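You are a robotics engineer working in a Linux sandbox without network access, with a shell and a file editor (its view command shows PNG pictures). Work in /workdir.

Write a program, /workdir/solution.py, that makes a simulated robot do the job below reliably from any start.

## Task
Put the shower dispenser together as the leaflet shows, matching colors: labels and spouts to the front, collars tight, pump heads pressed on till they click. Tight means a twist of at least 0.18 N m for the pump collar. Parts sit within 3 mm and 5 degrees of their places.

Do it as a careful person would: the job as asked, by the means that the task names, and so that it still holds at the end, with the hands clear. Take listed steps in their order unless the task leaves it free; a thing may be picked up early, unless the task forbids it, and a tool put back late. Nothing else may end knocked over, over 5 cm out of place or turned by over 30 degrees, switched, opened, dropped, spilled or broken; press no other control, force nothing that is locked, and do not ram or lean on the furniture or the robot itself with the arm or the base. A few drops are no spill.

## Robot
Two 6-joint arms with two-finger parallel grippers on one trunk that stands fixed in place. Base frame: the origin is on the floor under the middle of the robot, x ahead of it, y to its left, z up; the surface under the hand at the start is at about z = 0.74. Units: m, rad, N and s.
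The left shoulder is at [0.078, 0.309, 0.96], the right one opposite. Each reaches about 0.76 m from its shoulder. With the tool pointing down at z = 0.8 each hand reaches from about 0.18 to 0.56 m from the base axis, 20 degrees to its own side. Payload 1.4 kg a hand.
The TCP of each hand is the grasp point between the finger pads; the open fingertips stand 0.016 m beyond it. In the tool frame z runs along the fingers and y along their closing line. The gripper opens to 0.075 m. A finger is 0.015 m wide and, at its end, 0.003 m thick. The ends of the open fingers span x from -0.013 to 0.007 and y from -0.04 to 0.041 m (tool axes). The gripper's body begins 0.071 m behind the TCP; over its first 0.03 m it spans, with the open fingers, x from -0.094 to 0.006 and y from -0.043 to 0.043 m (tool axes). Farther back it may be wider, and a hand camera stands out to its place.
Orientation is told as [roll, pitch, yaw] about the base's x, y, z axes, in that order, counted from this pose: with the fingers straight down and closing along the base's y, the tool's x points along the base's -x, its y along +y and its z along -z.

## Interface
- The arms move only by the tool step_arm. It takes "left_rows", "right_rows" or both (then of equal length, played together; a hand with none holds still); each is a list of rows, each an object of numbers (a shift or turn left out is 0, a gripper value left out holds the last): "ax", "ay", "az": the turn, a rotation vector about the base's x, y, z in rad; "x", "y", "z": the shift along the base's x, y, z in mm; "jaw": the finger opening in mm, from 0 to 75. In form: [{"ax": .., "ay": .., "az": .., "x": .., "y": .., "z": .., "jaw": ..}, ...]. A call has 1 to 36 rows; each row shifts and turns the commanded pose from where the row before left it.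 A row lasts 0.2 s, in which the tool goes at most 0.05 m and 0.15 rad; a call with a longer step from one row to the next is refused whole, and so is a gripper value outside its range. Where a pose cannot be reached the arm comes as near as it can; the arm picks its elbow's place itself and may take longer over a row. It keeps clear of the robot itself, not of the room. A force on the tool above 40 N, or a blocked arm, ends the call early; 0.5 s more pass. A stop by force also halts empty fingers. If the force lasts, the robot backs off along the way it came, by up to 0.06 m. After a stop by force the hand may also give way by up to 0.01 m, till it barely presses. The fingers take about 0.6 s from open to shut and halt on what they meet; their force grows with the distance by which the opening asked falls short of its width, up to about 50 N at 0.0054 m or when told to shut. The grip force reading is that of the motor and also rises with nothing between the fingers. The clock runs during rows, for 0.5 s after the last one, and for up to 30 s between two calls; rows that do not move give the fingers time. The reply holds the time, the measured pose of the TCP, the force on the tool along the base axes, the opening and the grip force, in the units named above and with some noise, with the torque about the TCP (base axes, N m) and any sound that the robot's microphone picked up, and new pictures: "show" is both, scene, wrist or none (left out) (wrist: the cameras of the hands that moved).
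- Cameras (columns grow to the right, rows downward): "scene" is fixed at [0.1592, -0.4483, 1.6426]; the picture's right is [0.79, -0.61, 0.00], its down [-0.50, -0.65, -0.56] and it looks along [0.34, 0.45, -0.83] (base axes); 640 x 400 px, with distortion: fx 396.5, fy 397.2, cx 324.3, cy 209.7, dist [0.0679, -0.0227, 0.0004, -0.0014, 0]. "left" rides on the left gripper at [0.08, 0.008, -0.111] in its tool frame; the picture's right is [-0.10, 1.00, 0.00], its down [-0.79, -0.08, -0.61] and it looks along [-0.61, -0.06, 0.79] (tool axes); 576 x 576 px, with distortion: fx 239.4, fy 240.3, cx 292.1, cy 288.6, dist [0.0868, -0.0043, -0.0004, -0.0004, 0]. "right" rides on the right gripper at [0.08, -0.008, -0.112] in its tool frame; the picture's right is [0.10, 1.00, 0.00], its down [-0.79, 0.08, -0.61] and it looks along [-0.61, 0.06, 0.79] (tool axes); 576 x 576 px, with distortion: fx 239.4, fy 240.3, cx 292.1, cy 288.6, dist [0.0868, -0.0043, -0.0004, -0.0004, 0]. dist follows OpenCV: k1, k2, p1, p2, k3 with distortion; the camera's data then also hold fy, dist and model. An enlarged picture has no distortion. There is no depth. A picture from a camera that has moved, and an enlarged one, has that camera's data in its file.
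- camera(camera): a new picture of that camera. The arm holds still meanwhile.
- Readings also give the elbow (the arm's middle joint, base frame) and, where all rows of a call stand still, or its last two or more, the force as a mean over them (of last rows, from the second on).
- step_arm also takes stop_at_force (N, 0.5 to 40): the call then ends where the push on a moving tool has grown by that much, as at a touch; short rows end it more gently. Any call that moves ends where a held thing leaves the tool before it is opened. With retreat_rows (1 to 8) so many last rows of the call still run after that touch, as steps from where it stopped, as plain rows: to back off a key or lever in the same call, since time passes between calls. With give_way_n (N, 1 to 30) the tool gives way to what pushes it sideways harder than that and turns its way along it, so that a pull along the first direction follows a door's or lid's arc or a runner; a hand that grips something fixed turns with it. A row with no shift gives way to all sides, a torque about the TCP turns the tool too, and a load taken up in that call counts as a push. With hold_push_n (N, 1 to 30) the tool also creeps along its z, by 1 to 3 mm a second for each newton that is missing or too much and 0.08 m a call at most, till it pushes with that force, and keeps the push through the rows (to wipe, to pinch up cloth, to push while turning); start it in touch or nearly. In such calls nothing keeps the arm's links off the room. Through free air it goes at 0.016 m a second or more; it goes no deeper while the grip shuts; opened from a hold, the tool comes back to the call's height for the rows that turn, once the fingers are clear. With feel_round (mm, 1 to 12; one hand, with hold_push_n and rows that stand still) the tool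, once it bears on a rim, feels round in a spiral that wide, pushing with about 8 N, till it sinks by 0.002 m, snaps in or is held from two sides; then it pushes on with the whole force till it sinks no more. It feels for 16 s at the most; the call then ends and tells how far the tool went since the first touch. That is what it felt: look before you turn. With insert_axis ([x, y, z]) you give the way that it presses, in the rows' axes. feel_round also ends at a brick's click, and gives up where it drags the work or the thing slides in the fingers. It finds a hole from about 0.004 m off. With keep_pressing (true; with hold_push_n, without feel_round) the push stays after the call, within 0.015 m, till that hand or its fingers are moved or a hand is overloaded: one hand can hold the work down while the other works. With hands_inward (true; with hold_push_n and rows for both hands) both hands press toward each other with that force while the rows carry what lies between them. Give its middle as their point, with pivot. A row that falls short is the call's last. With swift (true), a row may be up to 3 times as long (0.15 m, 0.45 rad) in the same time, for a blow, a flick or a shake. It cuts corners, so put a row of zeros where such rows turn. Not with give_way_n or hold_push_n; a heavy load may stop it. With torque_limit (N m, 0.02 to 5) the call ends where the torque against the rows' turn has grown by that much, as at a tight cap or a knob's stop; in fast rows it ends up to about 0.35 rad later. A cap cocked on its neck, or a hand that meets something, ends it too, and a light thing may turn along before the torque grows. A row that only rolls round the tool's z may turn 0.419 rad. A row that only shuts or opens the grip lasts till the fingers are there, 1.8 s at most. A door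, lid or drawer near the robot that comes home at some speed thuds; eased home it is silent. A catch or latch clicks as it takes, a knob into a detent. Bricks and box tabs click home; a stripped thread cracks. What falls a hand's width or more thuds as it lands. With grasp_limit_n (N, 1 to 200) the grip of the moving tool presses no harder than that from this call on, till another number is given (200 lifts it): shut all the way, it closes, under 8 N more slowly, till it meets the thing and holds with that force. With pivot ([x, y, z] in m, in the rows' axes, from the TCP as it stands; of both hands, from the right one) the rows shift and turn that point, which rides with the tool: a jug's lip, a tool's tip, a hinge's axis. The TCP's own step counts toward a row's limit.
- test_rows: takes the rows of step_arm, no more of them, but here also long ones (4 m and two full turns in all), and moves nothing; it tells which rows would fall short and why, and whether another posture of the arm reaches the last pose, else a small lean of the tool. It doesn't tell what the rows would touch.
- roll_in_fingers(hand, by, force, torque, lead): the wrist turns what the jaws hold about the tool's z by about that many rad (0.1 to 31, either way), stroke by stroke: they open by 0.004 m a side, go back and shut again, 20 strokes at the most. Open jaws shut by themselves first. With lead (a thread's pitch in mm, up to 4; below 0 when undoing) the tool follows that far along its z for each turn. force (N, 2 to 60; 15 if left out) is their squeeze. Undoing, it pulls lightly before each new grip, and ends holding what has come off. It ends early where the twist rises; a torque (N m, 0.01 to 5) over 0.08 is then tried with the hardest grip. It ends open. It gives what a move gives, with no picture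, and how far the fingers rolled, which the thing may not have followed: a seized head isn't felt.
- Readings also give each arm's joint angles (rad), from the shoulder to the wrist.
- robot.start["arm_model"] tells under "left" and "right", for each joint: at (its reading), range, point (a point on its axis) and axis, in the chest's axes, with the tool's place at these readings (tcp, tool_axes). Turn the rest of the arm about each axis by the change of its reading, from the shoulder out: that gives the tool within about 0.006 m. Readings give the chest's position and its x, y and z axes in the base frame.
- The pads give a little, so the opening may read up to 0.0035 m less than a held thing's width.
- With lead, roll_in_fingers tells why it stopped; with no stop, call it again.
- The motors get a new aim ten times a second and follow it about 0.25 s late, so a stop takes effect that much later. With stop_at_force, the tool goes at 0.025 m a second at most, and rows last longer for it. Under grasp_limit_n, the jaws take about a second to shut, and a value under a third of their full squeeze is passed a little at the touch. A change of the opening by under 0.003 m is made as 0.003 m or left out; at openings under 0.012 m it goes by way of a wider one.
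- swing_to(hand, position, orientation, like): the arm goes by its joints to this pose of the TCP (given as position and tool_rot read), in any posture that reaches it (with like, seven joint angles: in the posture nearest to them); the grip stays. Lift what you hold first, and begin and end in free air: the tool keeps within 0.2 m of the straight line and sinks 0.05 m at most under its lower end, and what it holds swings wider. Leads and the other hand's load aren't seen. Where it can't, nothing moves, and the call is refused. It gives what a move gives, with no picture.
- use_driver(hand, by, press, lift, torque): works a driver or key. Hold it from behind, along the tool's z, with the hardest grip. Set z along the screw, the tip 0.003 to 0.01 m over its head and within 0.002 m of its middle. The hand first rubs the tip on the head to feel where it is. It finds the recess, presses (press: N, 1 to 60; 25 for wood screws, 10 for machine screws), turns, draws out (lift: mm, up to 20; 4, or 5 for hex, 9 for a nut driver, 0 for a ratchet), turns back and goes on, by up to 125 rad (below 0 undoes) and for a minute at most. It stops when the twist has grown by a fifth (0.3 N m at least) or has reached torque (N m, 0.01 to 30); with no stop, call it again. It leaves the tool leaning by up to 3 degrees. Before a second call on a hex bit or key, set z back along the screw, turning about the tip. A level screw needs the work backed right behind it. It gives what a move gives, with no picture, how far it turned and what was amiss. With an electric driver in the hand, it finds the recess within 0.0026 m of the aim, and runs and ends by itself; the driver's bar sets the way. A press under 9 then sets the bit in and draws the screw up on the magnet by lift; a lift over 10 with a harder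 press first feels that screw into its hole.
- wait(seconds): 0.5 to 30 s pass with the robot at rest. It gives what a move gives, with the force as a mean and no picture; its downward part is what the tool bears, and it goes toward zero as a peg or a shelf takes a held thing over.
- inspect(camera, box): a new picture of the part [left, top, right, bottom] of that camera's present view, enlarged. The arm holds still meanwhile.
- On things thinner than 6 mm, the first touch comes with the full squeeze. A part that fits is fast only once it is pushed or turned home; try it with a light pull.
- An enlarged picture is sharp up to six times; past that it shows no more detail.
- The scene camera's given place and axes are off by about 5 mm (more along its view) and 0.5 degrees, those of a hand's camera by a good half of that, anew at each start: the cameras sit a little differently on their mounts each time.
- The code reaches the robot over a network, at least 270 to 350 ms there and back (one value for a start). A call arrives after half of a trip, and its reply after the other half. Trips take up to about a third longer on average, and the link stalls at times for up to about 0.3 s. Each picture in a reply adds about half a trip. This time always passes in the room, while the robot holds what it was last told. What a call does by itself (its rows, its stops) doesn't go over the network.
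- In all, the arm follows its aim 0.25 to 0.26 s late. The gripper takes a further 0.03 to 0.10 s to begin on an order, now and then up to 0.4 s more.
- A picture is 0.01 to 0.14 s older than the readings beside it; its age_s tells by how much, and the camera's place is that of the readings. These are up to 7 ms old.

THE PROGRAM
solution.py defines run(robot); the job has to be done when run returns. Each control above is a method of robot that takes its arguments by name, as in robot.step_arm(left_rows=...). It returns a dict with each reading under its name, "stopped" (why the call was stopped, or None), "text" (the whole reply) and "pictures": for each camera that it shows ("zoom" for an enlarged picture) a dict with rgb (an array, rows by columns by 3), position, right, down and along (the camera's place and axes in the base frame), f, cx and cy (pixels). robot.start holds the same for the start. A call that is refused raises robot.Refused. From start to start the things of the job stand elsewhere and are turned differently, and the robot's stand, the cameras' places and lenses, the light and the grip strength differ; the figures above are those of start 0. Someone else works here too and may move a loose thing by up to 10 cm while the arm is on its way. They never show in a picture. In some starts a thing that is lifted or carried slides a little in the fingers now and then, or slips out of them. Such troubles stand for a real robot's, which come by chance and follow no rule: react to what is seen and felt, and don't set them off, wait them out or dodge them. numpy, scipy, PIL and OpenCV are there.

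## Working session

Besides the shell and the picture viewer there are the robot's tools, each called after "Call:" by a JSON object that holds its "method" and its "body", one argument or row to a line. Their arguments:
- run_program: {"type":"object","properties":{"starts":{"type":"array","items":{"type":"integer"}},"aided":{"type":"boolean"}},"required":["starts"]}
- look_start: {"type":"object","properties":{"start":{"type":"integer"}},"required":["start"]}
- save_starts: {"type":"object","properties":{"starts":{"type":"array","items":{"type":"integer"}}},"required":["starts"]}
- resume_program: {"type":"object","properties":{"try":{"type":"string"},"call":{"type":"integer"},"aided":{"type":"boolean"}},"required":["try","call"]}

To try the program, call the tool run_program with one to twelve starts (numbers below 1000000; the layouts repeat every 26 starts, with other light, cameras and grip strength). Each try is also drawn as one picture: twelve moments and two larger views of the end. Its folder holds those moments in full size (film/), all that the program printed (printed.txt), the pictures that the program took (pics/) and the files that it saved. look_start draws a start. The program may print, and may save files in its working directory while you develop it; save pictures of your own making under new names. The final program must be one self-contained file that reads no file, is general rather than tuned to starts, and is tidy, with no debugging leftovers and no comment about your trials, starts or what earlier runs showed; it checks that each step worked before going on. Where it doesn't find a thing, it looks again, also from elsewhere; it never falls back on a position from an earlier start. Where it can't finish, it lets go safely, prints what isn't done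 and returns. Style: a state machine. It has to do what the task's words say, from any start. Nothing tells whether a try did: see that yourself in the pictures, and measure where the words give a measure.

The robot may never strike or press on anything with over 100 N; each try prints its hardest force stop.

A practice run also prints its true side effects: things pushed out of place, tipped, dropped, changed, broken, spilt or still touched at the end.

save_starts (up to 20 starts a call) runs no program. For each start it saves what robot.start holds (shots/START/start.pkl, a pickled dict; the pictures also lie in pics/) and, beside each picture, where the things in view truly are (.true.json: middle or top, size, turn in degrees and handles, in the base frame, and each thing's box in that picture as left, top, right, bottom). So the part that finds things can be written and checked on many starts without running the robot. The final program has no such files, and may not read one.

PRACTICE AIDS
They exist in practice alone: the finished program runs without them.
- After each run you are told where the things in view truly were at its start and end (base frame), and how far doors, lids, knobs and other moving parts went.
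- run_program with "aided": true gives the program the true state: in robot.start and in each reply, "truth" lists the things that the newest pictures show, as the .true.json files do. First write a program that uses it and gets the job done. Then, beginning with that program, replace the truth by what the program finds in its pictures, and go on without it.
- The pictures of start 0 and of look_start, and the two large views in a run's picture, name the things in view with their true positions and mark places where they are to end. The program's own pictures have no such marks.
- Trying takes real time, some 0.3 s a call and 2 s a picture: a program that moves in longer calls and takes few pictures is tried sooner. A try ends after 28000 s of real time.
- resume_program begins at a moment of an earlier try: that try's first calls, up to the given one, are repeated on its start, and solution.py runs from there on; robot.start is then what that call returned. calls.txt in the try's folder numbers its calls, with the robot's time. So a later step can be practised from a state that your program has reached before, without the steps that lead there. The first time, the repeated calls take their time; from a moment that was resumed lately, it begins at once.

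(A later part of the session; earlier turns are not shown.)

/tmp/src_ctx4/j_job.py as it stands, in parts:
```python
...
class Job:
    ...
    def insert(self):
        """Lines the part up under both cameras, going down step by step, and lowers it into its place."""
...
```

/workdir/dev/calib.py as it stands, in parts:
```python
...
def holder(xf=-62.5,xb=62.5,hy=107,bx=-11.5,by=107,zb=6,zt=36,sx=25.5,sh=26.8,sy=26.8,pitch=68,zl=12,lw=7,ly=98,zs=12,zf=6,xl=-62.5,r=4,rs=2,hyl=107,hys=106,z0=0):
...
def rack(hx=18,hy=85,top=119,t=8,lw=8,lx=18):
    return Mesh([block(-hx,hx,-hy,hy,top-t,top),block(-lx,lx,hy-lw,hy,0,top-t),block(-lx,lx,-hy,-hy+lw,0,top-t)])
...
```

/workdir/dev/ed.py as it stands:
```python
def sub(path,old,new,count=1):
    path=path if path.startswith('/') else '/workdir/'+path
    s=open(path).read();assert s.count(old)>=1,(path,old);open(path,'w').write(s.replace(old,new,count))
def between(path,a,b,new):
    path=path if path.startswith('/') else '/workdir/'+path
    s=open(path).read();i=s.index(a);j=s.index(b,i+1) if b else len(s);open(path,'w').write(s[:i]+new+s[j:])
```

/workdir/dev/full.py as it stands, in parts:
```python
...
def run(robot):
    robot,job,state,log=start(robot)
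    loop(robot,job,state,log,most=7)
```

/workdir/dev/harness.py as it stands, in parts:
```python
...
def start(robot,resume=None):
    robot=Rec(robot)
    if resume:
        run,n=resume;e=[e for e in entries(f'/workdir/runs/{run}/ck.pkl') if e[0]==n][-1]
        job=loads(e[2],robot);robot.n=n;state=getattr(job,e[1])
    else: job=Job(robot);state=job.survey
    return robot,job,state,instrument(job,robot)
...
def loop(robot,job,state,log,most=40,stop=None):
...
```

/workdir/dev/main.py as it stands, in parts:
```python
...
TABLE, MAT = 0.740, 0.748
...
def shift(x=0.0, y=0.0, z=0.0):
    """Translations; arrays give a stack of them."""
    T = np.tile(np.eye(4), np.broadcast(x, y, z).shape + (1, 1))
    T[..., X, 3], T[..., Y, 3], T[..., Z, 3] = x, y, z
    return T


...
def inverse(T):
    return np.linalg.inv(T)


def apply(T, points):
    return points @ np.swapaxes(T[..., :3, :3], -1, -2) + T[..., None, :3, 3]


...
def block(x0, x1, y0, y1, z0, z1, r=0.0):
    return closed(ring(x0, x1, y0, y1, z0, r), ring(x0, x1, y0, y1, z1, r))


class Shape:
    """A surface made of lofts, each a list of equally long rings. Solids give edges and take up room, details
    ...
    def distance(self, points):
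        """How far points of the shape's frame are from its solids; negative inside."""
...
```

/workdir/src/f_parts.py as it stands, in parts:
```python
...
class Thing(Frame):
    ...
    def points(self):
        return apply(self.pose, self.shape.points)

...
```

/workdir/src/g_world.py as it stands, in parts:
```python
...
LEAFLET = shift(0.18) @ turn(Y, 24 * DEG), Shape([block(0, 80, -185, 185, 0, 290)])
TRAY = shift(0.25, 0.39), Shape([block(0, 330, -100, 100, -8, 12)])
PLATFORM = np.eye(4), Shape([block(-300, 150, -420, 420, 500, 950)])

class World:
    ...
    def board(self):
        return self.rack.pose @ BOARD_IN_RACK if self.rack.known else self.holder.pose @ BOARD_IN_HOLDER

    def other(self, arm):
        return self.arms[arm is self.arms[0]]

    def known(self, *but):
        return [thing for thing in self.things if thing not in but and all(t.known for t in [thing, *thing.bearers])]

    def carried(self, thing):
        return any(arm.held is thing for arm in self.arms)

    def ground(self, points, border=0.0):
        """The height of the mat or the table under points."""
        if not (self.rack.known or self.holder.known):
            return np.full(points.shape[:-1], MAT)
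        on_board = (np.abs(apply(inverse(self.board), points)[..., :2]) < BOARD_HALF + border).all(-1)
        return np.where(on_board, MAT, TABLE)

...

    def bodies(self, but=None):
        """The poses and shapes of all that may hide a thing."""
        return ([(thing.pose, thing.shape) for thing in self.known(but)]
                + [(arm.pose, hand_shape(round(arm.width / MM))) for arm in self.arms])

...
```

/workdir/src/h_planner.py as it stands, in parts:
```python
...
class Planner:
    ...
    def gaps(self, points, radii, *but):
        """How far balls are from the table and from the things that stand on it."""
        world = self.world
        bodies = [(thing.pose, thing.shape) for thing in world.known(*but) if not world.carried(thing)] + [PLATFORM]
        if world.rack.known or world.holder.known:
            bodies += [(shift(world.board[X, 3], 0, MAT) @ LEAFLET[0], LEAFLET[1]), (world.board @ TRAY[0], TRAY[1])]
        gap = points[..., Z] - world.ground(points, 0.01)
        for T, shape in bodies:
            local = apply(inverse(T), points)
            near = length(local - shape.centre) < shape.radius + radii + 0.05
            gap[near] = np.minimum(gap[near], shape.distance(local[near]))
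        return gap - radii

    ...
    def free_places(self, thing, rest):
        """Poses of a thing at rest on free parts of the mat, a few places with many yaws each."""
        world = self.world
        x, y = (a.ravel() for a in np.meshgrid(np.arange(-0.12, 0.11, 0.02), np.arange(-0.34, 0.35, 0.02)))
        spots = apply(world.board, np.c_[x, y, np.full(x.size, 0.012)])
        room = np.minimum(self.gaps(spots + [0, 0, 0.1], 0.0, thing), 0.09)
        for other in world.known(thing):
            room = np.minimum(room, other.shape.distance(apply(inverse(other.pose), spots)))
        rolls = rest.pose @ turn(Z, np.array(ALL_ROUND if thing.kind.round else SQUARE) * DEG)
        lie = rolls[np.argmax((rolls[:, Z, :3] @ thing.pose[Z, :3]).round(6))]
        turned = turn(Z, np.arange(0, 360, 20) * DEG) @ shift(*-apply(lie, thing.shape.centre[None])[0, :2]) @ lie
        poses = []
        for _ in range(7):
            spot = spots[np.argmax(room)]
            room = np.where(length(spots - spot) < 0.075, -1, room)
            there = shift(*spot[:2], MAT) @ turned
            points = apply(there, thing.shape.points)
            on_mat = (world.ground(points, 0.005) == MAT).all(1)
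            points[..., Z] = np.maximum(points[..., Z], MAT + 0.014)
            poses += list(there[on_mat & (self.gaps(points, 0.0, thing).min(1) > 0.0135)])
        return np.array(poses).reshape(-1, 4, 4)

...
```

```bash
cd /workdir && python3 - <<'E'
import sys;sys.path.insert(0,'dev')
from ed import *
F='src/f_parts.py';G='src/g_world.py';P='src/h_planner.py';J='src/j_job.py'
sub(G,"PLATFORM = ","BARS = np.eye(4), Shape([block(-131, -63, y - 5, y + 5, 0, 12) for y in (-289, -221)])\nPLATFORM = ")
sub(G,"""    def bodies(self, but=None):""",'''    def obstacles(self, *but):
        """The poses and shapes of all that stands in the way."""
        found = [(thing.pose, thing.shape) for thing in self.known(*but) if not self.carried(thing)] + [PLATFORM]
        if self.rack.known or self.holder.known:
            found += [(self.board @ T, shape) for T, shape in (TRAY, BARS)]
            found += [(shift(self.board[X, 3], 0, MAT) @ LEAFLET[0], LEAFLET[1])]
        return found

    def bodies(self, but=None):''')
between(P,"        world = self.world\n        bodies = [(thing.pose","            local = apply(inverse(T), points)","""        gap = points[..., Z] - self.world.ground(points, 0.01)
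        for T, shape in self.world.obstacles(*but):
""")
sub(P,"""        for other in world.known(thing):
            room = np.minimum(room, other.shape.distance(apply(inverse(other.pose), spots)))
""","""        for T, shape in world.obstacles(thing):
            room = np.minimum(room, shape.distance(apply(inverse(T), spots)))
""")
E
./build.sh; cat > dev/part.py <<'E'
import sys;sys.path.insert(0,'/workdir/dev')
from harness import *
def run(robot):
    robot,job,state,log=start(robot)
    loop(robot,job,state,log,most=8,stop=lambda job,state: log.t>800 or job.stages and all(s.done for s in job.stages[2]))
E
sed -i 's/loop(robot,job,state,log,most=7)/loop(robot,job,state,log,most=10,stop=lambda job,state: log.t>1800)/' dev/full.py; (python3 dev/mock.py 0 3 > /tmp/o1 2>&1 &  python3 dev/mock.py 3 7 > /tmp/o2 2>&1; wait); cat /tmp/o1 /tmp/o2 | grep -v together | sed 's/{.*}//' | cut -c1-300; cp dev/part.py solution.py
```

```text
0 [ 0.55 -0.02] placed 14  t=1199 cpu=74 pics=249 trR36 hoR41* boL37* boL54* boL15* boR30 boR14* boL90* boR37 boL44* boL37 yoR48 puR53 puR48 puR48 coR46 coR41 coR35 heR42 heL0* heL41 heR42  ['align: the label of the teal bottle is on another side'] [9, 11, 8]
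1 [ 0.5  -0.02] placed 14  t=1043 cpu=56 pics=222 trR18 hoR30* boL37* boL45 boL45* boR22 boL67 yoR42 puR47 puR42 puR42 coR41 coR35 coR29 heL49 heR42 heL0* heL30   [8, 9, 7]
2 [0.45 0.13] placed 14  t=937 cpu=39 pics=202 trL2 boL22 boL15 boL15 yoL24 puL54 puL60 puR48 coL18 coL34 coL40 heL30 heL0* heL18 heL24   [6, 6, 7]
3 [0.5  0.03] placed 14  t=1001 cpu=40 pics=213 trL16 hoL30* boL37 boL29 boL21* boL22 yoL47 puR54 puR48 puR42 coL41 coR40 coR30 heL47 heL30 heL0* heL24  ['align: the label of the teal bottle is on another side'] [6, 8, 8]
4 [0.5  0.08] placed 14  t=956 cpu=41 pics=210 trL5 hoL24* boL37* boL29 boL7 boL29 yoL42 puR60 puR54 puR48 coL42 coR41 coR35 heL36 heL29 heL24   [6, 7, 8]
5 [ 0.45 -0.02] placed 14  t=978 cpu=40 pics=212 trR5 boL45 boL37 boL30 yoL48 puR48 puR41 puR36 coR41 coR29 coR24 heL1* heR36 heL30 heR24   [7, 8, 7]
6 [0.4  0.03] placed 14  t=892 cpu=35 pics=194 trL1 boL29 boL15 boL8 yoL30 puR47 puR35 puR30 coL28 coR28 coR29 heL29 heL24 heL18   [5, 6, 6]
```

```bash
cd /workdir && ls && cat build.sh && cat dev/part.py && wc -l src/*.py && ls runs | tail -8
```

```text
E006.pkl
armdata.pkl
build.sh
cams006.pkl
dev
err007.pkl
err007b.pkl
errD.pkl
kin0.py
mont.py
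ov.py
pics
rack006.pkl
runs
shots
solution.py
src
src_ctx8
start0
t.py
t2.py
t3.py
t4.py
t5.py
t6.py
t7.py
t8.py
v
#!/bin/bash
# joins the sources into dev/main.py (the self-contained program)
cat /workdir/src/[a-z]_*.py > /workdir/dev/main.py
import sys;sys.path.insert(0,'/workdir/dev')
from harness import *
def run(robot):
    robot,job,state,log=start(robot)
    loop(robot,job,state,log,most=8,stop=lambda job,state: log.t>800 or job.stages and all(s.done for s in job.stages[2]))
   156 src/a_geometry.py
   160 src/b_shapes.py
   258 src/c_vision.py
   116 src/d_belief.py
   126 src/e_arm.py
   134 src/f_parts.py
   201 src/g_world.py
   265 src/h_planner.py
   164 src/i_driver.py
   634 src/j_job.py
  2214 total
018_start33
019_start163
019_start53
019_start54
020_start52
020_start58
020_start60
020_start63
```

```bash
cd /workdir && cat src/j_job.py
```

```text
# ------------------------------------------------------------------------------------------------------- the job

REGIONS = np.array([(-0.04, 0.0), (0.01, -0.26), (-0.05, 0.25), (0.13, 0.3), (0.12, 0.0), (-0.08, 0.42), (0.25, 0.42),
                    (-0.1, -0.4), (0.2, -0.38), (-0.12, -0.14), (0.25, 0.14)])
REGION_RADIUS = 0.15
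PUMP_SEAT, COLLAR_SEAT, HEAD_SEAT = NECK_TOP - FLANGE, 117.0, 152.0
THREAD_LENGTH, THREAD_PITCH, COLLAR_PADS = 6.0, 3.0, 130.0
SQUEEZE, PAD_GIVE = 8 * MM, 4.5 * MM
LIGHT_GRIP, FULL_GRIP = 15, 200
HANDY_DISTANCE, MOST_PULL = 0.5, 0.04       # for the holder, which has to end within 5 cm of where it stood
PRESSES = (5, 9, 12, 14.5, 17, 19.5, 22, 24)
TIGHT = 0.38                        # as it is read: the twist that is asked for, and twice the wrist's friction
ROCKING = {BOTTLE: spread([0.5, 0.5, 0.3], 1.0), YOKE: spread([2, 2, 0.6], [0.5, 1.0, 1.0])}
MOST_FAILURES, MOST_TROUBLES, MOST_SECONDS = 12, 40, 2400


def disc(middle, radius):
    a = np.arange(8) * np.pi / 4
    return middle + np.c_[radius * np.cos(a), radius * np.sin(a), np.zeros(8)]


def yaw_of(T):
    return np.arctan2(T[Y, X], T[X, X])


@dataclass(eq=False)
class Step:
    """A part, and its place in the frame of the part that bears it."""
    thing: Thing
    support: Thing
    place: np.ndarray
    screwed: bool = False
    turned: float = 0.0
    done: bool = False
    failures: int = 0

    @property
    def goal(self):
        return self.support.pose @ self.place

    def goal_like(self, T):
        """Of the poses that the part may have in its place, the one nearest to a pose."""
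        kind, yaw = self.thing.kind, yaw_of(inverse(self.goal) @ T)
        return self.goal @ turn(Z, yaw if kind.round else max(np.array(kind.yaws) * DEG, key=lambda a: np.cos(a - yaw)))

    @property
    def nearest_goal(self):
        return self.goal_like(self.thing.pose)

    @property
    def stuck(self):
        """Whether the part must not be lifted: the holder, or a head on its stem, which would take the bottle along."""
        kind, off = self.thing.kind, (self.thing.pose - self.goal)[:3, 3]
        return kind is HOLDER or kind is HEAD and length(off[:2]) < 7 * MM and off[Z] < 7.5 * MM

    @property
    def fitted(self):
        thing, off = self.thing, inverse(self.nearest_goal) @ self.thing.pose
        return (not thing.mislabelled and length(apply(off, thing.shape.centre[None])[0] - thing.shape.centre) < 3 * MM
                and length(rotvec(off)) < 4.5 * DEG)


class Job:
    """The state machine. Each state does its work, checks it and returns the next state."""

    def __init__(self, robot):
        self.world = World(robot.start)
        self.planner = Planner(self.world)
        self.driver = Driver(robot, self.world, self.planner)
        self.stages, self.step, self.move = [], None, None
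        self.origin = None          # where the held part was taken
        self.rims = []              # that the held part has yet to pass
        self.turns = None           # the grips of a stroke on a collar
        self.misses = self.setbacks = self.troubles = 0     # at this rim, with this grip, and in all

    @property
    def steps(self):
        return [step for stage in self.stages for step in stage]

    # Looking

    def rest_pose(self, arm):
        return arm.joints(shift(0.27, 0.37 * arm.side, 1.06) @ leaning(0.0, 12 * DEG))

    def go(self, arm, q, jaw=None):
        """Takes an arm to some joint angles; the other one makes way if it has to."""
        other, travel = self.world.other(arm), self.driver.travel
        if self.planner.apart(arm, np.linspace(arm.q, q, 8)[1:]).min() < 0.06 or not travel(arm, q, jaw):
            travel(other, self.rest_pose(other))
            if not travel(arm, q, jaw):
                raise Trouble(f'there is no free way for the {arm.name} arm')

    def view(self, arm, points, heading, elevation, distance, busy=None):
        q = self.planner.viewpoint(arm, points, heading, elevation, distance, busy)
        if q is not None and np.abs(q - arm.q).max() > 0.02:
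            self.go(arm, q, None if arm.held else OPEN)
        return q is not None

    def look(self, arms, points, border, *things, insist=()):
        """Takes pictures of some points with some hands' cameras, and watches things in them."""
        return self.world.watch([self.driver.picture(arm, points, border) for arm in arms], things, insist)

    def sees(self, arm, thing, border):
        """Whether a hand's camera shows a thing about where it is thought to be."""
        return self.look([arm], thing.points, border, *thing.bearers[::-1], thing, insist=[thing])[0, -1] > 0

    def examine(self, thing):
        """Looks at a thing from new sides, till it is seen where it is thought to be."""
        arms = sorted(self.world.arms, key=lambda arm: -arm.side * thing.centre[Y])
        for heading, elevation in ((-30, 50), (-70, 30)):
            for arm in arms:
                if self.view(arm, thing.points, arm.side * heading * DEG, elevation * DEG, 0.28 + thing.shape.radius,
                             self.world.other(arm).q[None]):
                    if self.sees(arm, thing, 0.03):
                        return True
        return False

    def scan(self, arm, middle, heading, wanted, radius=REGION_RADIUS):
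        """Looks at a part of the table, for the wanted things among others."""
        world = self.world
        if not self.view(arm, disc(middle + [0, 0, 0.02], 0.5 * radius), heading, 62 * DEG, 0.46):
            return None
        picture = self.driver.picture(arm, disc(middle + [0, 0, 0.02], radius + 0.04))
        world.watch([picture], [thing for thing in world.known() if length(thing.centre - middle) < radius + 0.12])
        for thing in wanted:
            if not thing.known:
                world.search(picture, thing, middle, radius + 0.03)
        return picture

    def find(self, thing, near):
        """Searches the table for a thing, from where it was expected outwards, with both hands' cameras."""
        world = self.world
        thing.known = False
        regions = apply(world.board, np.c_[REGIONS, np.zeros(len(REGIONS))])
        regions = [np.r_[near[:2], MAT], *regions[np.argsort(length(regions - near))]]
        for second in (False, True):
            for middle in regions:
                arm = world.arms[int((middle[Y] < 0) != (second and abs(middle[Y]) < 0.22))]
                other = world.other(arm)
                if length((other.pose[:3, 3] - middle)[:2]) < 0.2:
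                    self.go(other, self.rest_pose(other))
                self.scan(arm, middle, arm.side * (0.7 if second and middle[Y] * arm.side > 0.22 else -0.3), [thing])
                if thing.known:
                    return
        raise Trouble(f'the {thing.name} is nowhere to be seen')

    def locate(self, step):
        """Finds a part that has gone out of sight: in its place if it was last seen over that, else on the table."""
        thing, near = step.thing, step.thing.centre
        if length((thing.pose - step.goal)[:2, 3]) < 0.02 and thing.tilt < 30 * DEG:
            thing.restart(step.support, step.nearest_goal, spread([1.5, 1.5, 5], [3, 3, 8]))
            thing.known = self.examine(thing)
        if not thing.known:
            self.find(thing, near)

    def bearers(self):
        """What the part goes on, and what else tells where that is."""
        world, step = self.world, self.step
        if step.support is world.holder:
            return [world.holder] + world.bottles * (step.thing.kind is YOKE)
        bottle = [step.support, *step.support.bearers][-2]
        return [bottle] + [thing for thing in world.known(step.thing) if bottle in thing.bearers or thing is world.yoke]

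    def unsettle(self):
        """Allows for the part having slid in the fingers, and for what it goes on having been pushed."""
        arm, step = self.move.arm, self.step
        if arm.held:
            arm.held.loosen(spread(0.6, 0.8), arm.pose, inverse(arm.held.local)[:3, 3])
        self.world.holder.loosen(spread([1.5, 1.5, 0], [0, 0, 0.7]))
        for bearer in [step.support, *step.support.bearers][:-1]:
            bearer.loosen(spread([0.3, 0.3, 0], 0.15))

    def post(self, arm, points, busy):
        """Sets the idle hand's camera to watch some points from its own side."""
        self.view(self.world.other(arm), points, arm.side * 55 * DEG, 30 * DEG, 0.34, busy)

    def watch_joint(self):
        """Looks at the part and at what it goes on with both cameras, and sees that both are there."""
        arm, thing, bearers = self.move.arm, self.step.thing, self.bearers()
        points = np.vstack([thing.points, apply(self.step.nearest_goal, thing.shape.points)])
        if bearers[0].kind is BOTTLE:
            points = np.vstack([points, apply(bearers[0].pose, disc(np.array([0, 0, SHOULDER * MM]), 0.02))])
        seen = self.look([arm, self.world.other(arm)], points, 0.02, *bearers, thing, insist=[bearers[0], thing]) > 0
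        if not seen[:, :-1].any():
            self.world.holder.known = False
            raise Trouble(f'the {bearers[0].name} is not where it was')
        if not seen[:, -1].any():
            raise Trouble(f'the {thing.name} is not where it should be')

    # States: finding out what to do

    def survey(self):
        """Finds the holder and the parts, and reads from the dots which bottle goes where."""
        world, (left, right) = self.world, self.world.arms
        for arm in world.arms:
            fingers = apply(arm.pose, np.array([(x, y, z) for x, z in ((0, 0.016), (-0.05, -0.03)) for y in (-0.05, 0.05)]))
            world.check_mount(self.driver.picture(arm, fingers, 0.01), arm)
        for x, y in ((0.5, 0.05), (0.55, -0.1), (0.55, 0.2), (0.4, 0.0)):
            if not world.holder.known:
                self.scan(left, np.array([x, y, MAT]), -0.3, [world.holder], 0.2)
        if not world.holder.known:
            raise Trouble('the holder is nowhere to be seen')
        middles = apply(world.board, np.c_[REGIONS, np.zeros(len(REGIONS))])
        dots = world.read_dots(self.scan(left, middles[0], -0.4, [world.trough]))
        for region, heading in ((2, -0.1), (3, 0.0), (3, -0.8), (3, 0.7)):
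            if region == 2 or not all(np.diff(np.sort(bottle.label))[-1] > 0.7 for bottle in world.bottles):
                self.scan(left, middles[region], heading, world.bottles + world.heads)
        dots += world.read_dots(self.scan(right, middles[0], 0.4, [world.trough]))
        self.scan(right, middles[1], 0.1, [world.rack, world.yoke] + world.collars)
        if not world.rack.known:
            self.find(world.rack, middles[1])
        for pump, y in zip(world.pumps, (0.05, 0.0, -0.05)):
            pump.restart(world.rack, world.rack.pose @ shift(0, y, (119 - FLANGE) * MM), spread([1, 1, 0.3], [1, 1, 0.1]),
                         (0, 0, FLANGE * MM))
            pump.known = True
        for thing in world.things:
            if not thing.known:
                self.find(thing, middles[2 if thing.tint in COLOURS else 0 if thing is world.trough else 1])
        self.lay_out(max(permutations(range(3)), key=lambda order: dots[range(3), order].sum()))
        return self.choose

    def lay_out(self, sockets):
        """Lists the leaflet's steps, given the socket of each colour. A far holder is drawn nearer on the way."""
        world, holder = self.world, self.world.holder
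        from_left = sorted(range(3), key=lambda k: -sockets[k])
        bottles, heads = [world.bottles[k] for k in from_left], [world.heads[k] for k in from_left]
        collars = sorted(world.collars, key=lambda collar: -collar.centre[Y])
        pull = min(holder.centre[X] - HANDY_DISTANCE, MOST_PULL)
        self.stages = [
            [Step(world.trough, holder, shift(-33.35 * MM, 0, FLOOR * MM))],
            [Step(holder, Room, shift(-pull) @ holder.pose, done=pull < 0.015)],
            [Step(world.bottles[k], holder, shift(SOCKET_X * MM, SOCKETS[sockets[k]] * MM, FLOOR * MM))
             for k in from_left[::-1]],
            [Step(world.yoke, holder, shift(SOCKET_X * MM, 0, (FLOOR + SHOULDER) * MM))],
            [Step(pump, bottle, shift(z=PUMP_SEAT * MM)) for pump, bottle in zip(world.pumps, bottles)],
            [Step(collar, bottle, shift(z=(COLLAR_SEAT + THREAD_LENGTH) * MM)) for collar, bottle in zip(collars, bottles)],
            [Step(collar, bottle, shift(z=COLLAR_SEAT * MM), True) for collar, bottle in zip(collars, bottles)],
            [Step(head, pump, shift(z=(HEAD_SEAT - PUMP_SEAT) * MM)) for head, pump in zip(heads, world.pumps)][::-1]]

    def choose(self):
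        """Picks the next part of the leaflet's present step, and the way to move it."""
        world = self.world
        steps = next(([step for step in stage if not step.done] for stage in self.stages
                      if not all(step.done for step in stage)), None)
        if steps is None:
            return self.review
        if any(arm.held for arm in world.arms) and (world.holder.known or self.setbacks > 2):
            return self.carry
        if max(step.failures for step in steps) >= MOST_FAILURES or self.driver.reply['time_s'] > MOST_SECONDS:
            return self.finish
        if not world.holder.known:
            world.holder.known = self.examine(world.holder)
            if not world.holder.known:
                self.find(world.holder, world.holder.centre)
            return self.choose
        steps.sort(key=lambda step: (step.thing.known, step.failures, step.thing.tilt > 30 * DEG))
        for self.step in steps:
            thing = self.step.thing
            if self.step.screwed:
                return self.reach
            if not thing.known:
                self.locate(self.step)
                self.step.done = self.step.fitted
                return self.choose
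            thing.face_label()
            self.move = (self.planner.move(thing, self.step.goal, self.step.failures % 5 < 4)
                         or self.planner.move(thing, self.step.goal))
            if self.move:
                return self.approach
            if thing is world.holder:
                self.step.done = True
                return self.choose
        raise Trouble(f'no grip reaches the {self.step.thing.name}')

    # States: taking a part to its place

    def over(self, thing, grip):
        """The tool's pose on a thing, and how far above it the fingertips are well over the thing."""
        tool = thing.pose @ grip
        near = thing.points[length((thing.points - tool[:3, 3])[:, :2]) < 0.06]
        return tool, max(near[:, Z].max() - tool[Z, 3], 0.0) + TIPS_OVER

    def post_at_place(self, also):
        move, thing = self.move, self.step.thing
        over = shift(z=np.array([0.0, thing.kind.entry, thing.kind.rims[-1][0] * MM + OVER_RIM])) @ move.target
        points = np.vstack([apply(over[-1], thing.shape.points), disc(over[-1, :3, 3], 0.012)])
        self.post(move.arm, points, np.vstack([also, move.arm.joints(over @ move.grip)]))
< truncated lines 288-322 >
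...settle(arm, thing.pose @ move.grip, (0, 0, PAD), 1.5 * MM)
        driver.set_jaw(arm, max(move.width - SQUEEZE, 0.0))
        if abs(arm.width - move.width) > PAD_GIVE:
            raise Trouble(f'the fingers closed to {arm.width / MM:.0f} mm on the {thing.name}')
        self.origin, self.setbacks, stuck = thing.pose, 0, self.step.stuck
        thing.hang_on(arm)
        arm.held = thing
        pad = apply(thing.local @ move.grip, np.array([[0, 0, PAD]]))[0]
        thing.local = shift(y=-pad[Y]) @ thing.local
        thing.loosen(spread([1, 1, 1], 2), arm.pose, apply(move.grip, np.array([[0, 0, PAD]]))[0])
        if stuck:
            return self.press if thing.kind is HEAD else self.slide
        driver.glide(arm, shift(z=thing.kind.lift) @ arm.pose, pace=0.02)
        if not self.sees(arm, thing, 0.015):
            raise Trouble(f'the {thing.name} is not in the hand as it should be')
        return self.carry

    def place(self, height):
        """The pose of the held part at a height over where it is to go."""
        move, step = self.move, self.step
        if not move.final:
            return shift(z=height) @ move.target
        aside = np.interp(height, (12 * MM, 22 * MM), step.thing.kind.aside) * MM
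        return step.goal @ shift(aside, 0, height) @ inverse(step.goal) @ step.goal_like(move.target)

    def target(self, height):
        return self.place(height) @ inverse(self.step.thing.local)

    def miss(self):
        """How far the held part's foot is beside its way down, and how high it is over its place."""
        thing = self.step.thing
        foot = apply(thing.pose, thing.kind.foot)
        height = apply(inverse(self.place(0.0)), foot)[:, Z].mean()
        return length((foot - apply(self.place(height), thing.kind.foot))[:, :2]).mean(), height

    def aim(self, height):
        """Moves the held part to a height on its way down: by a nudge if it is nearly there."""
        arm, thing, tool = self.move.arm, self.step.thing, self.target(height)
        beside, over = self.miss()
        if beside > 0.006 or abs(over - height) > 0.016 or length(rotvec(tool @ inverse(arm.pose))) > 2 * DEG:
            self.driver.glide(arm, tool)
        else:
            self.driver.nudge(arm, tool, apply(thing.local, thing.kind.foot))

    def carry(self):
        """Takes the part over its place, or over a place where it can be gripped anew."""
        step, thing, arm = self.step, self.step.thing, self.move.arm
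        thing.face_label()
        self.move = move = (self.planner.move(thing, step.goal, self.setbacks < 3)
                            or Move(arm, inverse(thing.local), arm.width, self.origin, False, 0.0))
        if not move.final:
            self.go(arm, arm.joints(self.target(0.03)))
            return self.put_down
        self.go(arm, arm.joints(self.target(thing.kind.entry)))
        self.post_at_place(arm.q)
        self.rims, self.misses = list(thing.kind.rims), 0
        self.unsettle()
        return self.align

    def align(self):
        """Lines the part up just over the next rim, under both cameras."""
        height, leeway = self.rims[0][0] * MM + OVER_RIM, self.rims[0][1] * MM
        if self.miss()[1] > height + OVER_WAY:
            self.aim(height + 0.004)
        for k in range(10):
            if k in (0, 1, 3, 6):
                self.watch_joint()
            if self.step.thing.mislabelled:
                raise Trouble(f'the label of the {self.step.thing.name} is on another side')
            beside, over = self.miss()
            if beside < leeway * (0.65 + 0.06 * k) and over < height + 0.005:
                break
            self.aim(height)
        return self.enter

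    def enter(self):
        """Takes the part through the rim. If it stays on top, it is lifted and lined up again."""
        arm, thing, rim = self.move.arm, self.step.thing, self.rims[0][0] * MM
        for depth in (0.007, 0.010):
            self.driver.nudge(arm, self.target(rim - depth), apply(thing.local, thing.kind.foot), 0.35)
            if self.miss()[1] < rim - 0.005:
                break
        else:
            self.unsettle()
            self.watch_joint()
        if self.miss()[1] < rim - 0.003:
            self.rims, self.misses = self.rims[1:], 0
            return self.align if self.rims else self.lower
        self.misses += 1
        if self.misses > 3:
            raise Trouble(f'the {thing.name} does not go into its place')
        self.driver.glide(arm, self.target(rim + OVER_RIM))
        return self.align

    def lower(self):
        """Lets the part down into its place."""
        arm, thing = self.move.arm, self.step.thing
        if thing.kind is HEAD:
            return self.press
        for depth in (0.002, 0.005):
            if self.miss()[1] > 1.5 * MM:
                self.driver.glide(arm, self.target(-depth), pace=0.008)
        if self.miss()[1] > 4 * MM + thing.kind.drop:
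            raise Trouble(f'the {thing.name} does not go down into its place')
        return self.release

    def press(self):
        """Presses a head onto its stem, harder and harder, till it clicks, and turns its spout to the front."""
        arm, head = self.move.arm, self.step.thing
        for _ in range(3):
            q, clicked = arm.joints(self.target(0.0)), False
            for force in PRESSES:
                clicked = self.driver.push(arm, q, force, head.centre)
                if clicked or self.miss()[1] < -2 * MM or length((head.pose - self.step.goal)[:2, 3]) > 6 * MM:
                    break
            self.driver.ease(arm)
            self.unsettle()
            self.watch_joint()
            if clicked or self.miss()[1] < 2 * MM:
                break
        for _ in range(3):
            if abs(yaw_of(inverse(self.step.goal) @ head.pose)) > 2 * DEG:
                self.driver.glide(arm, self.target(self.miss()[1]))
                self.watch_joint()
        return self.release

    def slide(self):
        """Draws the holder over the mat, and eases off."""
        arm, self.step.done = self.move.arm, True
        self.driver.glide(arm, self.target(MM), pace=0.006)
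        self.driver.relax(arm)
        return self.release

    def put_down(self):
        arm, thing = self.move.arm, self.step.thing
        self.sees(arm, thing, 0.015)
        self.driver.glide(arm, self.target(0.008), self.target(-0.003), pace=0.008)
        return self.release

    def release(self):
        driver, move, step = self.driver, self.move, self.step
        arm, thing = move.arm, step.thing
        height = self.miss()[1]
        thing.hang_on(step.support if move.final else Room)
        arm.held = None
        driver.set_jaw(arm, opening(move.width, RELEASE_ROOM))
        thing.local = inverse(thing.parent.pose) @ shift(z=-height) @ thing.pose
        thing.loosen(spread([1.5, 1.5, 2], [1.5, 1.5, 2]), about=thing.shape.centre)
        driver.glide(arm, shift(z=self.over(thing, move.grip)[1]) @ arm.pose, pace=0.015)
        return self.verify

    def verify(self):
        """Sees where the part has got to, and whether that is its place."""
        step, thing, arm = self.step, self.step.thing, self.move.arm
        if not self.move.final:
            thing.known = self.sees(arm, thing, 0.02)
            step.failures += 1
            return self.choose
        seen = self.look([arm, self.world.other(arm)], thing.points, 0.02, *self.bearers(), thing, insist=[thing])
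        if not (seen[:, -1].max() > 0 and step.fitted):
            thing.loosen(spread(2, 2), about=thing.shape.centre)
            thing.known = self.examine(thing) or step.screwed
        if not (thing.known and step.fitted):
            raise Trouble(f'the {thing.name} is not in its place')
        if thing.kind.round:
            thing.rename(turn(Z, -yaw_of(thing.local)))
        self.world.belief.learn(step.support, thing, inverse(step.support.pose) @ step.nearest_goal,
                                np.diag(spread([0.8, 0.8, 0.5], [0.4, 0.4, 1.5]) ** -2))
        step.done = True
        return self.choose

    # States: screwing a collar down

    def pads(self):
        """Where the fingers hold a collar on a bottle that stands upright in its socket."""
        socket = next(step.goal for step in self.steps if step.thing is self.step.support)
        return apply(socket, np.array([[0, 0, COLLAR_PADS * MM]]))[0]

    def stroke(self):
        """The tool's poses along a stroke on the collar."""
        return shift(*self.pads()) @ self.turns

    def reach(self):
        """Brings a hand's fingers round a collar that sits on its bottle, under the other hand's camera."""
        collar, width = self.step.thing, COLLAR.widths[0]
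        arm, self.turns = self.planner.stroke(collar, self.pads(), width)
        if arm is None or len(self.turns) < 5:
            raise Trouble(f'no hand can turn the {collar.name}')
        self.move = Move(arm, self.turns[0], width, self.step.goal, True, 0.0)
        above = arm.joints(shift(z=0.04) @ self.stroke()[0])
        busy = np.vstack([above, arm.joints(self.stroke()[::2])])
        self.post(arm, collar.points, busy)
        self.go(arm, above, opening(width, FINGER_ROOM))
        self.post(arm, collar.points, busy)
        self.unsettle()
        self.watch_joint()
        self.driver.glide(arm, self.stroke()[0])
        return self.screw

    def pinch(self, force):
        """Shuts the fingers on the collar at the start of a stroke."""
        world, arm, collar = self.world, self.move.arm, self.step.thing
        world.holder.loosen(spread([1.5, 1.5, 0], [0, 0, 0.7]))
        self.look([world.other(arm)], np.vstack([collar.points, self.step.support.points]), 0.02, world.holder,
                  *self.bearers(), collar, insist=[world.holder])
        self.driver.settle(arm, self.stroke()[0], (0, 0, PAD), 2 * MM)
        self.driver.set_jaw(arm, 0.0, grasp_limit_n=force)
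        if abs(arm.width - self.move.width) > PAD_GIVE:
            raise Trouble(f'the fingers closed to {arm.width / MM:.0f} mm on the {collar.name}')

    def unpinch(self, angle):
        """Eases off and opens the fingers after the collar has been turned by an angle, which rocks the bottles."""
        arm, collar = self.move.arm, self.step.thing
        self.driver.relax(arm)
        self.driver.set_jaw(arm, opening(self.move.width, FINGER_ROOM), grasp_limit_n=FULL_GRIP)
        self.step.turned += angle
        collar.local[Z, 3] = max(collar.local[Z, 3] - THREAD_PITCH * MM * angle / (2 * np.pi), COLLAR_SEAT * MM)
        collar.loosen(spread([0.1, 0.1, 0.5], 0.1))
        for step in self.steps:
            if step.thing.kind in ROCKING:
                step.thing.restart(step.support, step.nearest_goal, ROCKING[step.thing.kind])

    def screw(self):
        """One stroke with a light grip, which slips once the collar is down."""
        arm, step = self.move.arm, self.step
        thread = 2 * np.pi * THREAD_LENGTH / THREAD_PITCH + 25 * DEG
        if step.turned > thread * (1.6 + 0.4 * step.failures):
            raise Trouble(f'the {step.thing.name} does not get tight')
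        self.pinch(LIGHT_GRIP)
        left = int(np.ceil((thread - step.turned) / STROKE_STEP))
        q = arm.joints(self.stroke()[:left + 1 if left > 0 else None])
        self.driver.bear(arm, np.vstack([arm.q, q[1:]]), 4.0, self.pads())
        self.unpinch((len(q) - 1) * STROKE_STEP)
        self.driver.follow(arm, np.vstack([arm.q, q[-2::-1]]))
        return self.screw if step.turned < thread else self.cinch

    def cinch(self):
        """Turns the collar on with the full grip in small steps, till the twist shows that it is tight."""
        driver, arm = self.driver, self.move.arm
        self.pinch(FULL_GRIP)
        q = resample(arm.joints(self.stroke()[:5]), np.full(4, 2))
        for k in range(1, len(q)):
            driver.bear(arm, q[k - 1:k + 1], 6.0, self.pads())
            tight = k > 1 and driver.reply[arm.name + '_torque'][Z] > TIGHT
            if tight:
                break
        self.unpinch(k * STROKE_STEP / 2)
        if not tight:
            driver.follow(arm, np.vstack([arm.q, q[k - 1::-1]]))
            return self.screw
        driver.glide(arm, shift(z=0.04) @ arm.pose, pace=0.015)
        return self.verify

    # States: trouble, and the end

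    def recover(self):
        """Takes stock after a trouble: opens a hand that holds nothing that it can carry, and lifts the hands clear."""
        self.troubles += 1
        self.setbacks += 1
        if self.troubles > MOST_TROUBLES:
            return self.finish if self.troubles < MOST_TROUBLES + 3 else self.report
        if self.step:
            self.step.failures += 1
            self.step.thing.failed += [self.move] if self.move else []
        for arm in self.world.arms:
            if arm.held and arm.width < self.move.width - PAD_GIVE:
                arm.held.hang_on(Room)
                arm.held.known, arm.held = False, None
            if arm.adrift:
                self.driver.ease(arm)
            if arm.held and self.step.stuck:
                self.driver.relax(arm)
                return self.release
            if self.move and arm is self.move.arm and not arm.held and arm.jaw < self.move.width:
                self.driver.relax(arm)
                self.driver.set_jaw(arm, opening(self.move.width, RELEASE_ROOM), grasp_limit_n=FULL_GRIP)
            self.driver.rise(arm)
        return self.choose if self.stages else self.survey

    def review(self):
        """Takes the hands away and looks at the whole dispenser from both sides."""
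        world = self.world
        steps = list({step.thing: step for step in self.steps if step.thing is not world.holder}.values())
        things = [world.holder] + [step.thing for step in steps]
        points = np.vstack([thing.points for thing in things])
        for thing in things:
            thing.loosen(spread(0.7, [0.3, 0.3, 2 if thing.kind is HEAD else 0.3]))
        for arm in world.arms:
            if self.view(arm, points, -arm.side * 35 * DEG, 40 * DEG, 0.38):
                self.look([arm], points, 0.01, *things, insist=things[:1])
        for step in steps:
            step.done = step.fitted or self.examine(step.thing) and step.fitted
        return self.finish

    def finish(self):
        for arm in self.world.arms:
            self.go(arm, self.rest_pose(arm), OPEN)
        return self.report

    def report(self):
        left = dict.fromkeys(step.thing.name for step in self.steps if not step.done)
        print('The dispenser is together.' if self.stages and not left else f"Not done: {', '.join(left) or 'all'}.")


def run(robot):
    job = Job(robot)
    state = job.survey
    while state:
        try:
            state = state()
        except (Trouble, robot.Refused) as trouble:
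            print(f'Trouble in the state {state.__name__}: {trouble}')
            state = job.recover
```

```bash
cd /workdir && ./build.sh && cp dev/part.py solution.py && cat dev/harness.py
```

```text
"""development wrapper: recording, checkpoints, logging"""
import sys,os,pickle,time,io,traceback
sys.path.insert(0,'/workdir/dev')
import importlib;sys.modules['main']=importlib.import_module(os.environ.get('MAIN','main'))
import main as M
from main import *
from rec import Rec
np.set_printoptions(precision=2,suppress=True,linewidth=200)
SHARED={k:v for k,v in vars(M).items() if isinstance(v,Kind)}
SHARED.update({k+'.shape':v.shape for k,v in list(SHARED.items())})
class P(pickle.Pickler):
    def persistent_id(s,o):
        if isinstance(o,Rec) or type(o).__name__=='Mock': return 'robot'
        if isinstance(o,(Kind,Shape)):
            for k,v in SHARED.items():
                if v is o: return k
class U(pickle.Unpickler):
    robot=None
    def persistent_load(s,k): return s.robot if k=='robot' else SHARED[k]
def dumps(o):
    f=io.BytesIO();P(f).dump(o);return f.getvalue()
def loads(b,robot=None):
    u=U(io.BytesIO(b));u.robot=robot;return u.load()
def entries(path):
    with open(path,'rb') as f:
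        while True:
            try: yield pickle.load(f)
            except (EOFError,pickle.UnpicklingError): return
class Log:
    def __init__(s,robot): s.robot=robot;s.f=open('log.txt','w');s.ck=open('ck.pkl','wb');s.ov=open('ov.pkl','wb');s.t=0
    def __call__(s,*a):
        s.t=s.robot.last.get('time_s',s.t);print('%d %.0f'%(s.robot.n,s.t),*a,file=s.f,flush=True)
def instrument(job,robot):
    log=Log(robot);job_world=job.world
    watch0,search0,settle0,pic0=World.match,World.search,Driver.settle,Driver.picture
    def match(w,picture,thing):
        m=watch0(w,picture,thing);d=twist_of(inverse(inverse(picture.camera.pose)@thing.pose)@m.T)
        c=motion(d)[:3]@np.r_[thing.shape.centre,1]-thing.shape.centre
        log('   see',picture.n,thing.name,'%.2f/%d d=%.1f %.1fdeg'%(m.support,m.points,length(c)*1e3,np.degrees(length(d[3:]))))
        pickle.dump((picture.n,thing.name,m.T,m.support,{t.name:inverse(picture.camera.pose)@t.pose for t in w.known()},[(inverse(picture.camera.pose)@a.pose,a.width) for a in w.arms]),log.ov);log.ov.flush()
        return m
    def search(w,picture,thing,*a):
        r=search0(w,picture,thing,*a);log('   search',thing.name,r,thing.centre.round(3) if r else '');return r
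    miss0=Job.miss
    def miss(j):
        r=miss0(j);l='  miss %.1f h %.1f %s'%(r[0]*1e3,r[1]*1e3,(inverse(j.place(r[1]))@j.step.thing.pose)[:2,3]*1e3)
        if l!=getattr(log,'lastmiss',0): log(l)
        log.lastmiss=l;return r
    def settle(d,arm,tool,point,tol,**k):
        n=robot.n;settle0(d,arm,tool,point,tol,**k);log('  settle %d calls'%(robot.n-n),((arm.pose-tool)@np.r_[point,1])[:3]*1e3)
    follow0=Driver.follow
    def follow(d,arm,path,jaw=None,pause=0):
        q=arm.q;follow0(d,arm,path,jaw,pause)
        if pause: log('  nudge',np.degrees(path[-1]-q),'err',np.degrees(arm.q-path[-1]),'lead',np.degrees(arm.command-arm.link))
    Driver.follow=follow
    def picture(d,*a,**k):
        p=pic0(d,*a,**k);p.n=robot.n;return p
    Driver.picture=picture
    doubt0=World.doubt
    def doubt(w,t): log('   doubt');doubt0(w,t)
    World.doubt=doubt
    Job.miss=miss
    World.match,World.search,Driver.settle=match,search,settle
    return log
def start(robot,resume=None):
    robot=Rec(robot)
    if resume:
        run,n=resume;e=[e for e in entries(f'/workdir/runs/{run}/ck.pkl') if e[0]==n][-1]
        job=loads(e[2],robot);robot.n=n;state=getattr(job,e[1])
    else: job=Job(robot);state=job.survey
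    return robot,job,state,instrument(job,robot)
def checkpoint(job,robot,log,name):
    keep=job.driver.reply;job.driver.reply={k:v for k,v in keep.items() if k!='pictures'}
    pickle.dump((robot.n,name,dumps(job)),log.ck);log.ck.flush();job.driver.reply=keep
    s,m=job.step,job.move
    log('==',name,s.thing.name if s else '',('%s lean %.0f head %.0f %s'%(m.arm.name,np.degrees(np.arccos(-m.arm.pose[2,2])),np.degrees(np.arctan2(-m.arm.pose[0,1],m.arm.pose[1,1])),'' if m.final else 'STAGE')) if m else '','cpu %.0f'%time.process_time())
KEYS={'holder':'holder','trough':'trough','yoke':'yoke','teal bottle':'shampoo','purple bottle':'conditioner','orange bottle':'body wash','teal head':'teal pump','purple head':'purple pump','orange head':'orange pump','pump':'dip tube','collar':'collar'}
def truth_of(robot,thing):
    key=KEYS.get(thing.name) or KEYS.get(thing.name.split()[0]);c=[t for t in robot.last.get('truth',[]) if key in t['name']]
    t=min(c,key=lambda t:length(np.array(t['centre'])-thing.centre)) if c else None
    return t and (t['centre'],t['yaw'],t['tilt'])
def status(job,robot,log,arm,tag):
    r=job.driver.reply;h=arm.name;extra=[l for l in r['text'].split('\n') if not l.startswith(('left','right','chest','time_s'))]
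    log(tag,'z %.1f'%(arm.pose[2,3]*1e3),'lead',np.degrees(arm.command-arm.link),'F',r.get(h+'_mean force') or r[h+'_contact_force'],'T',r[h+'_torque'],'w %.1f g %.0f'%(arm.width*1e3,r[h+'_grasp_force']),truth_of(robot,job.step.thing),r['stopped'],extra,{k:v for k,v in r.items() if not k.startswith(('left','right','chest','time_s','text','pictures','truth','stopped','real','cpu'))})
def loop(robot,job,state,log,most=40,stop=None):
    while state:
        checkpoint(job,robot,log,state.__name__);name=state.__name__
        if stop and stop(job,state): break
        try:
            state=state()
            if name=='verify' and job.step.done:
                s=job.step;D=inverse(s.nearest_goal)@s.thing.pose;log('DONE',s.thing.name,(D[:3,3]*1e3).round(1),np.degrees(rotvec(D)).round(1),truth_of(robot,s.thing))
        except (Trouble,robot.Refused) as t:
            print(robot.n,name,str(t)[:150]);log('TROUBLE',t);state=job.recover
            if job.troubles>=most: break
```

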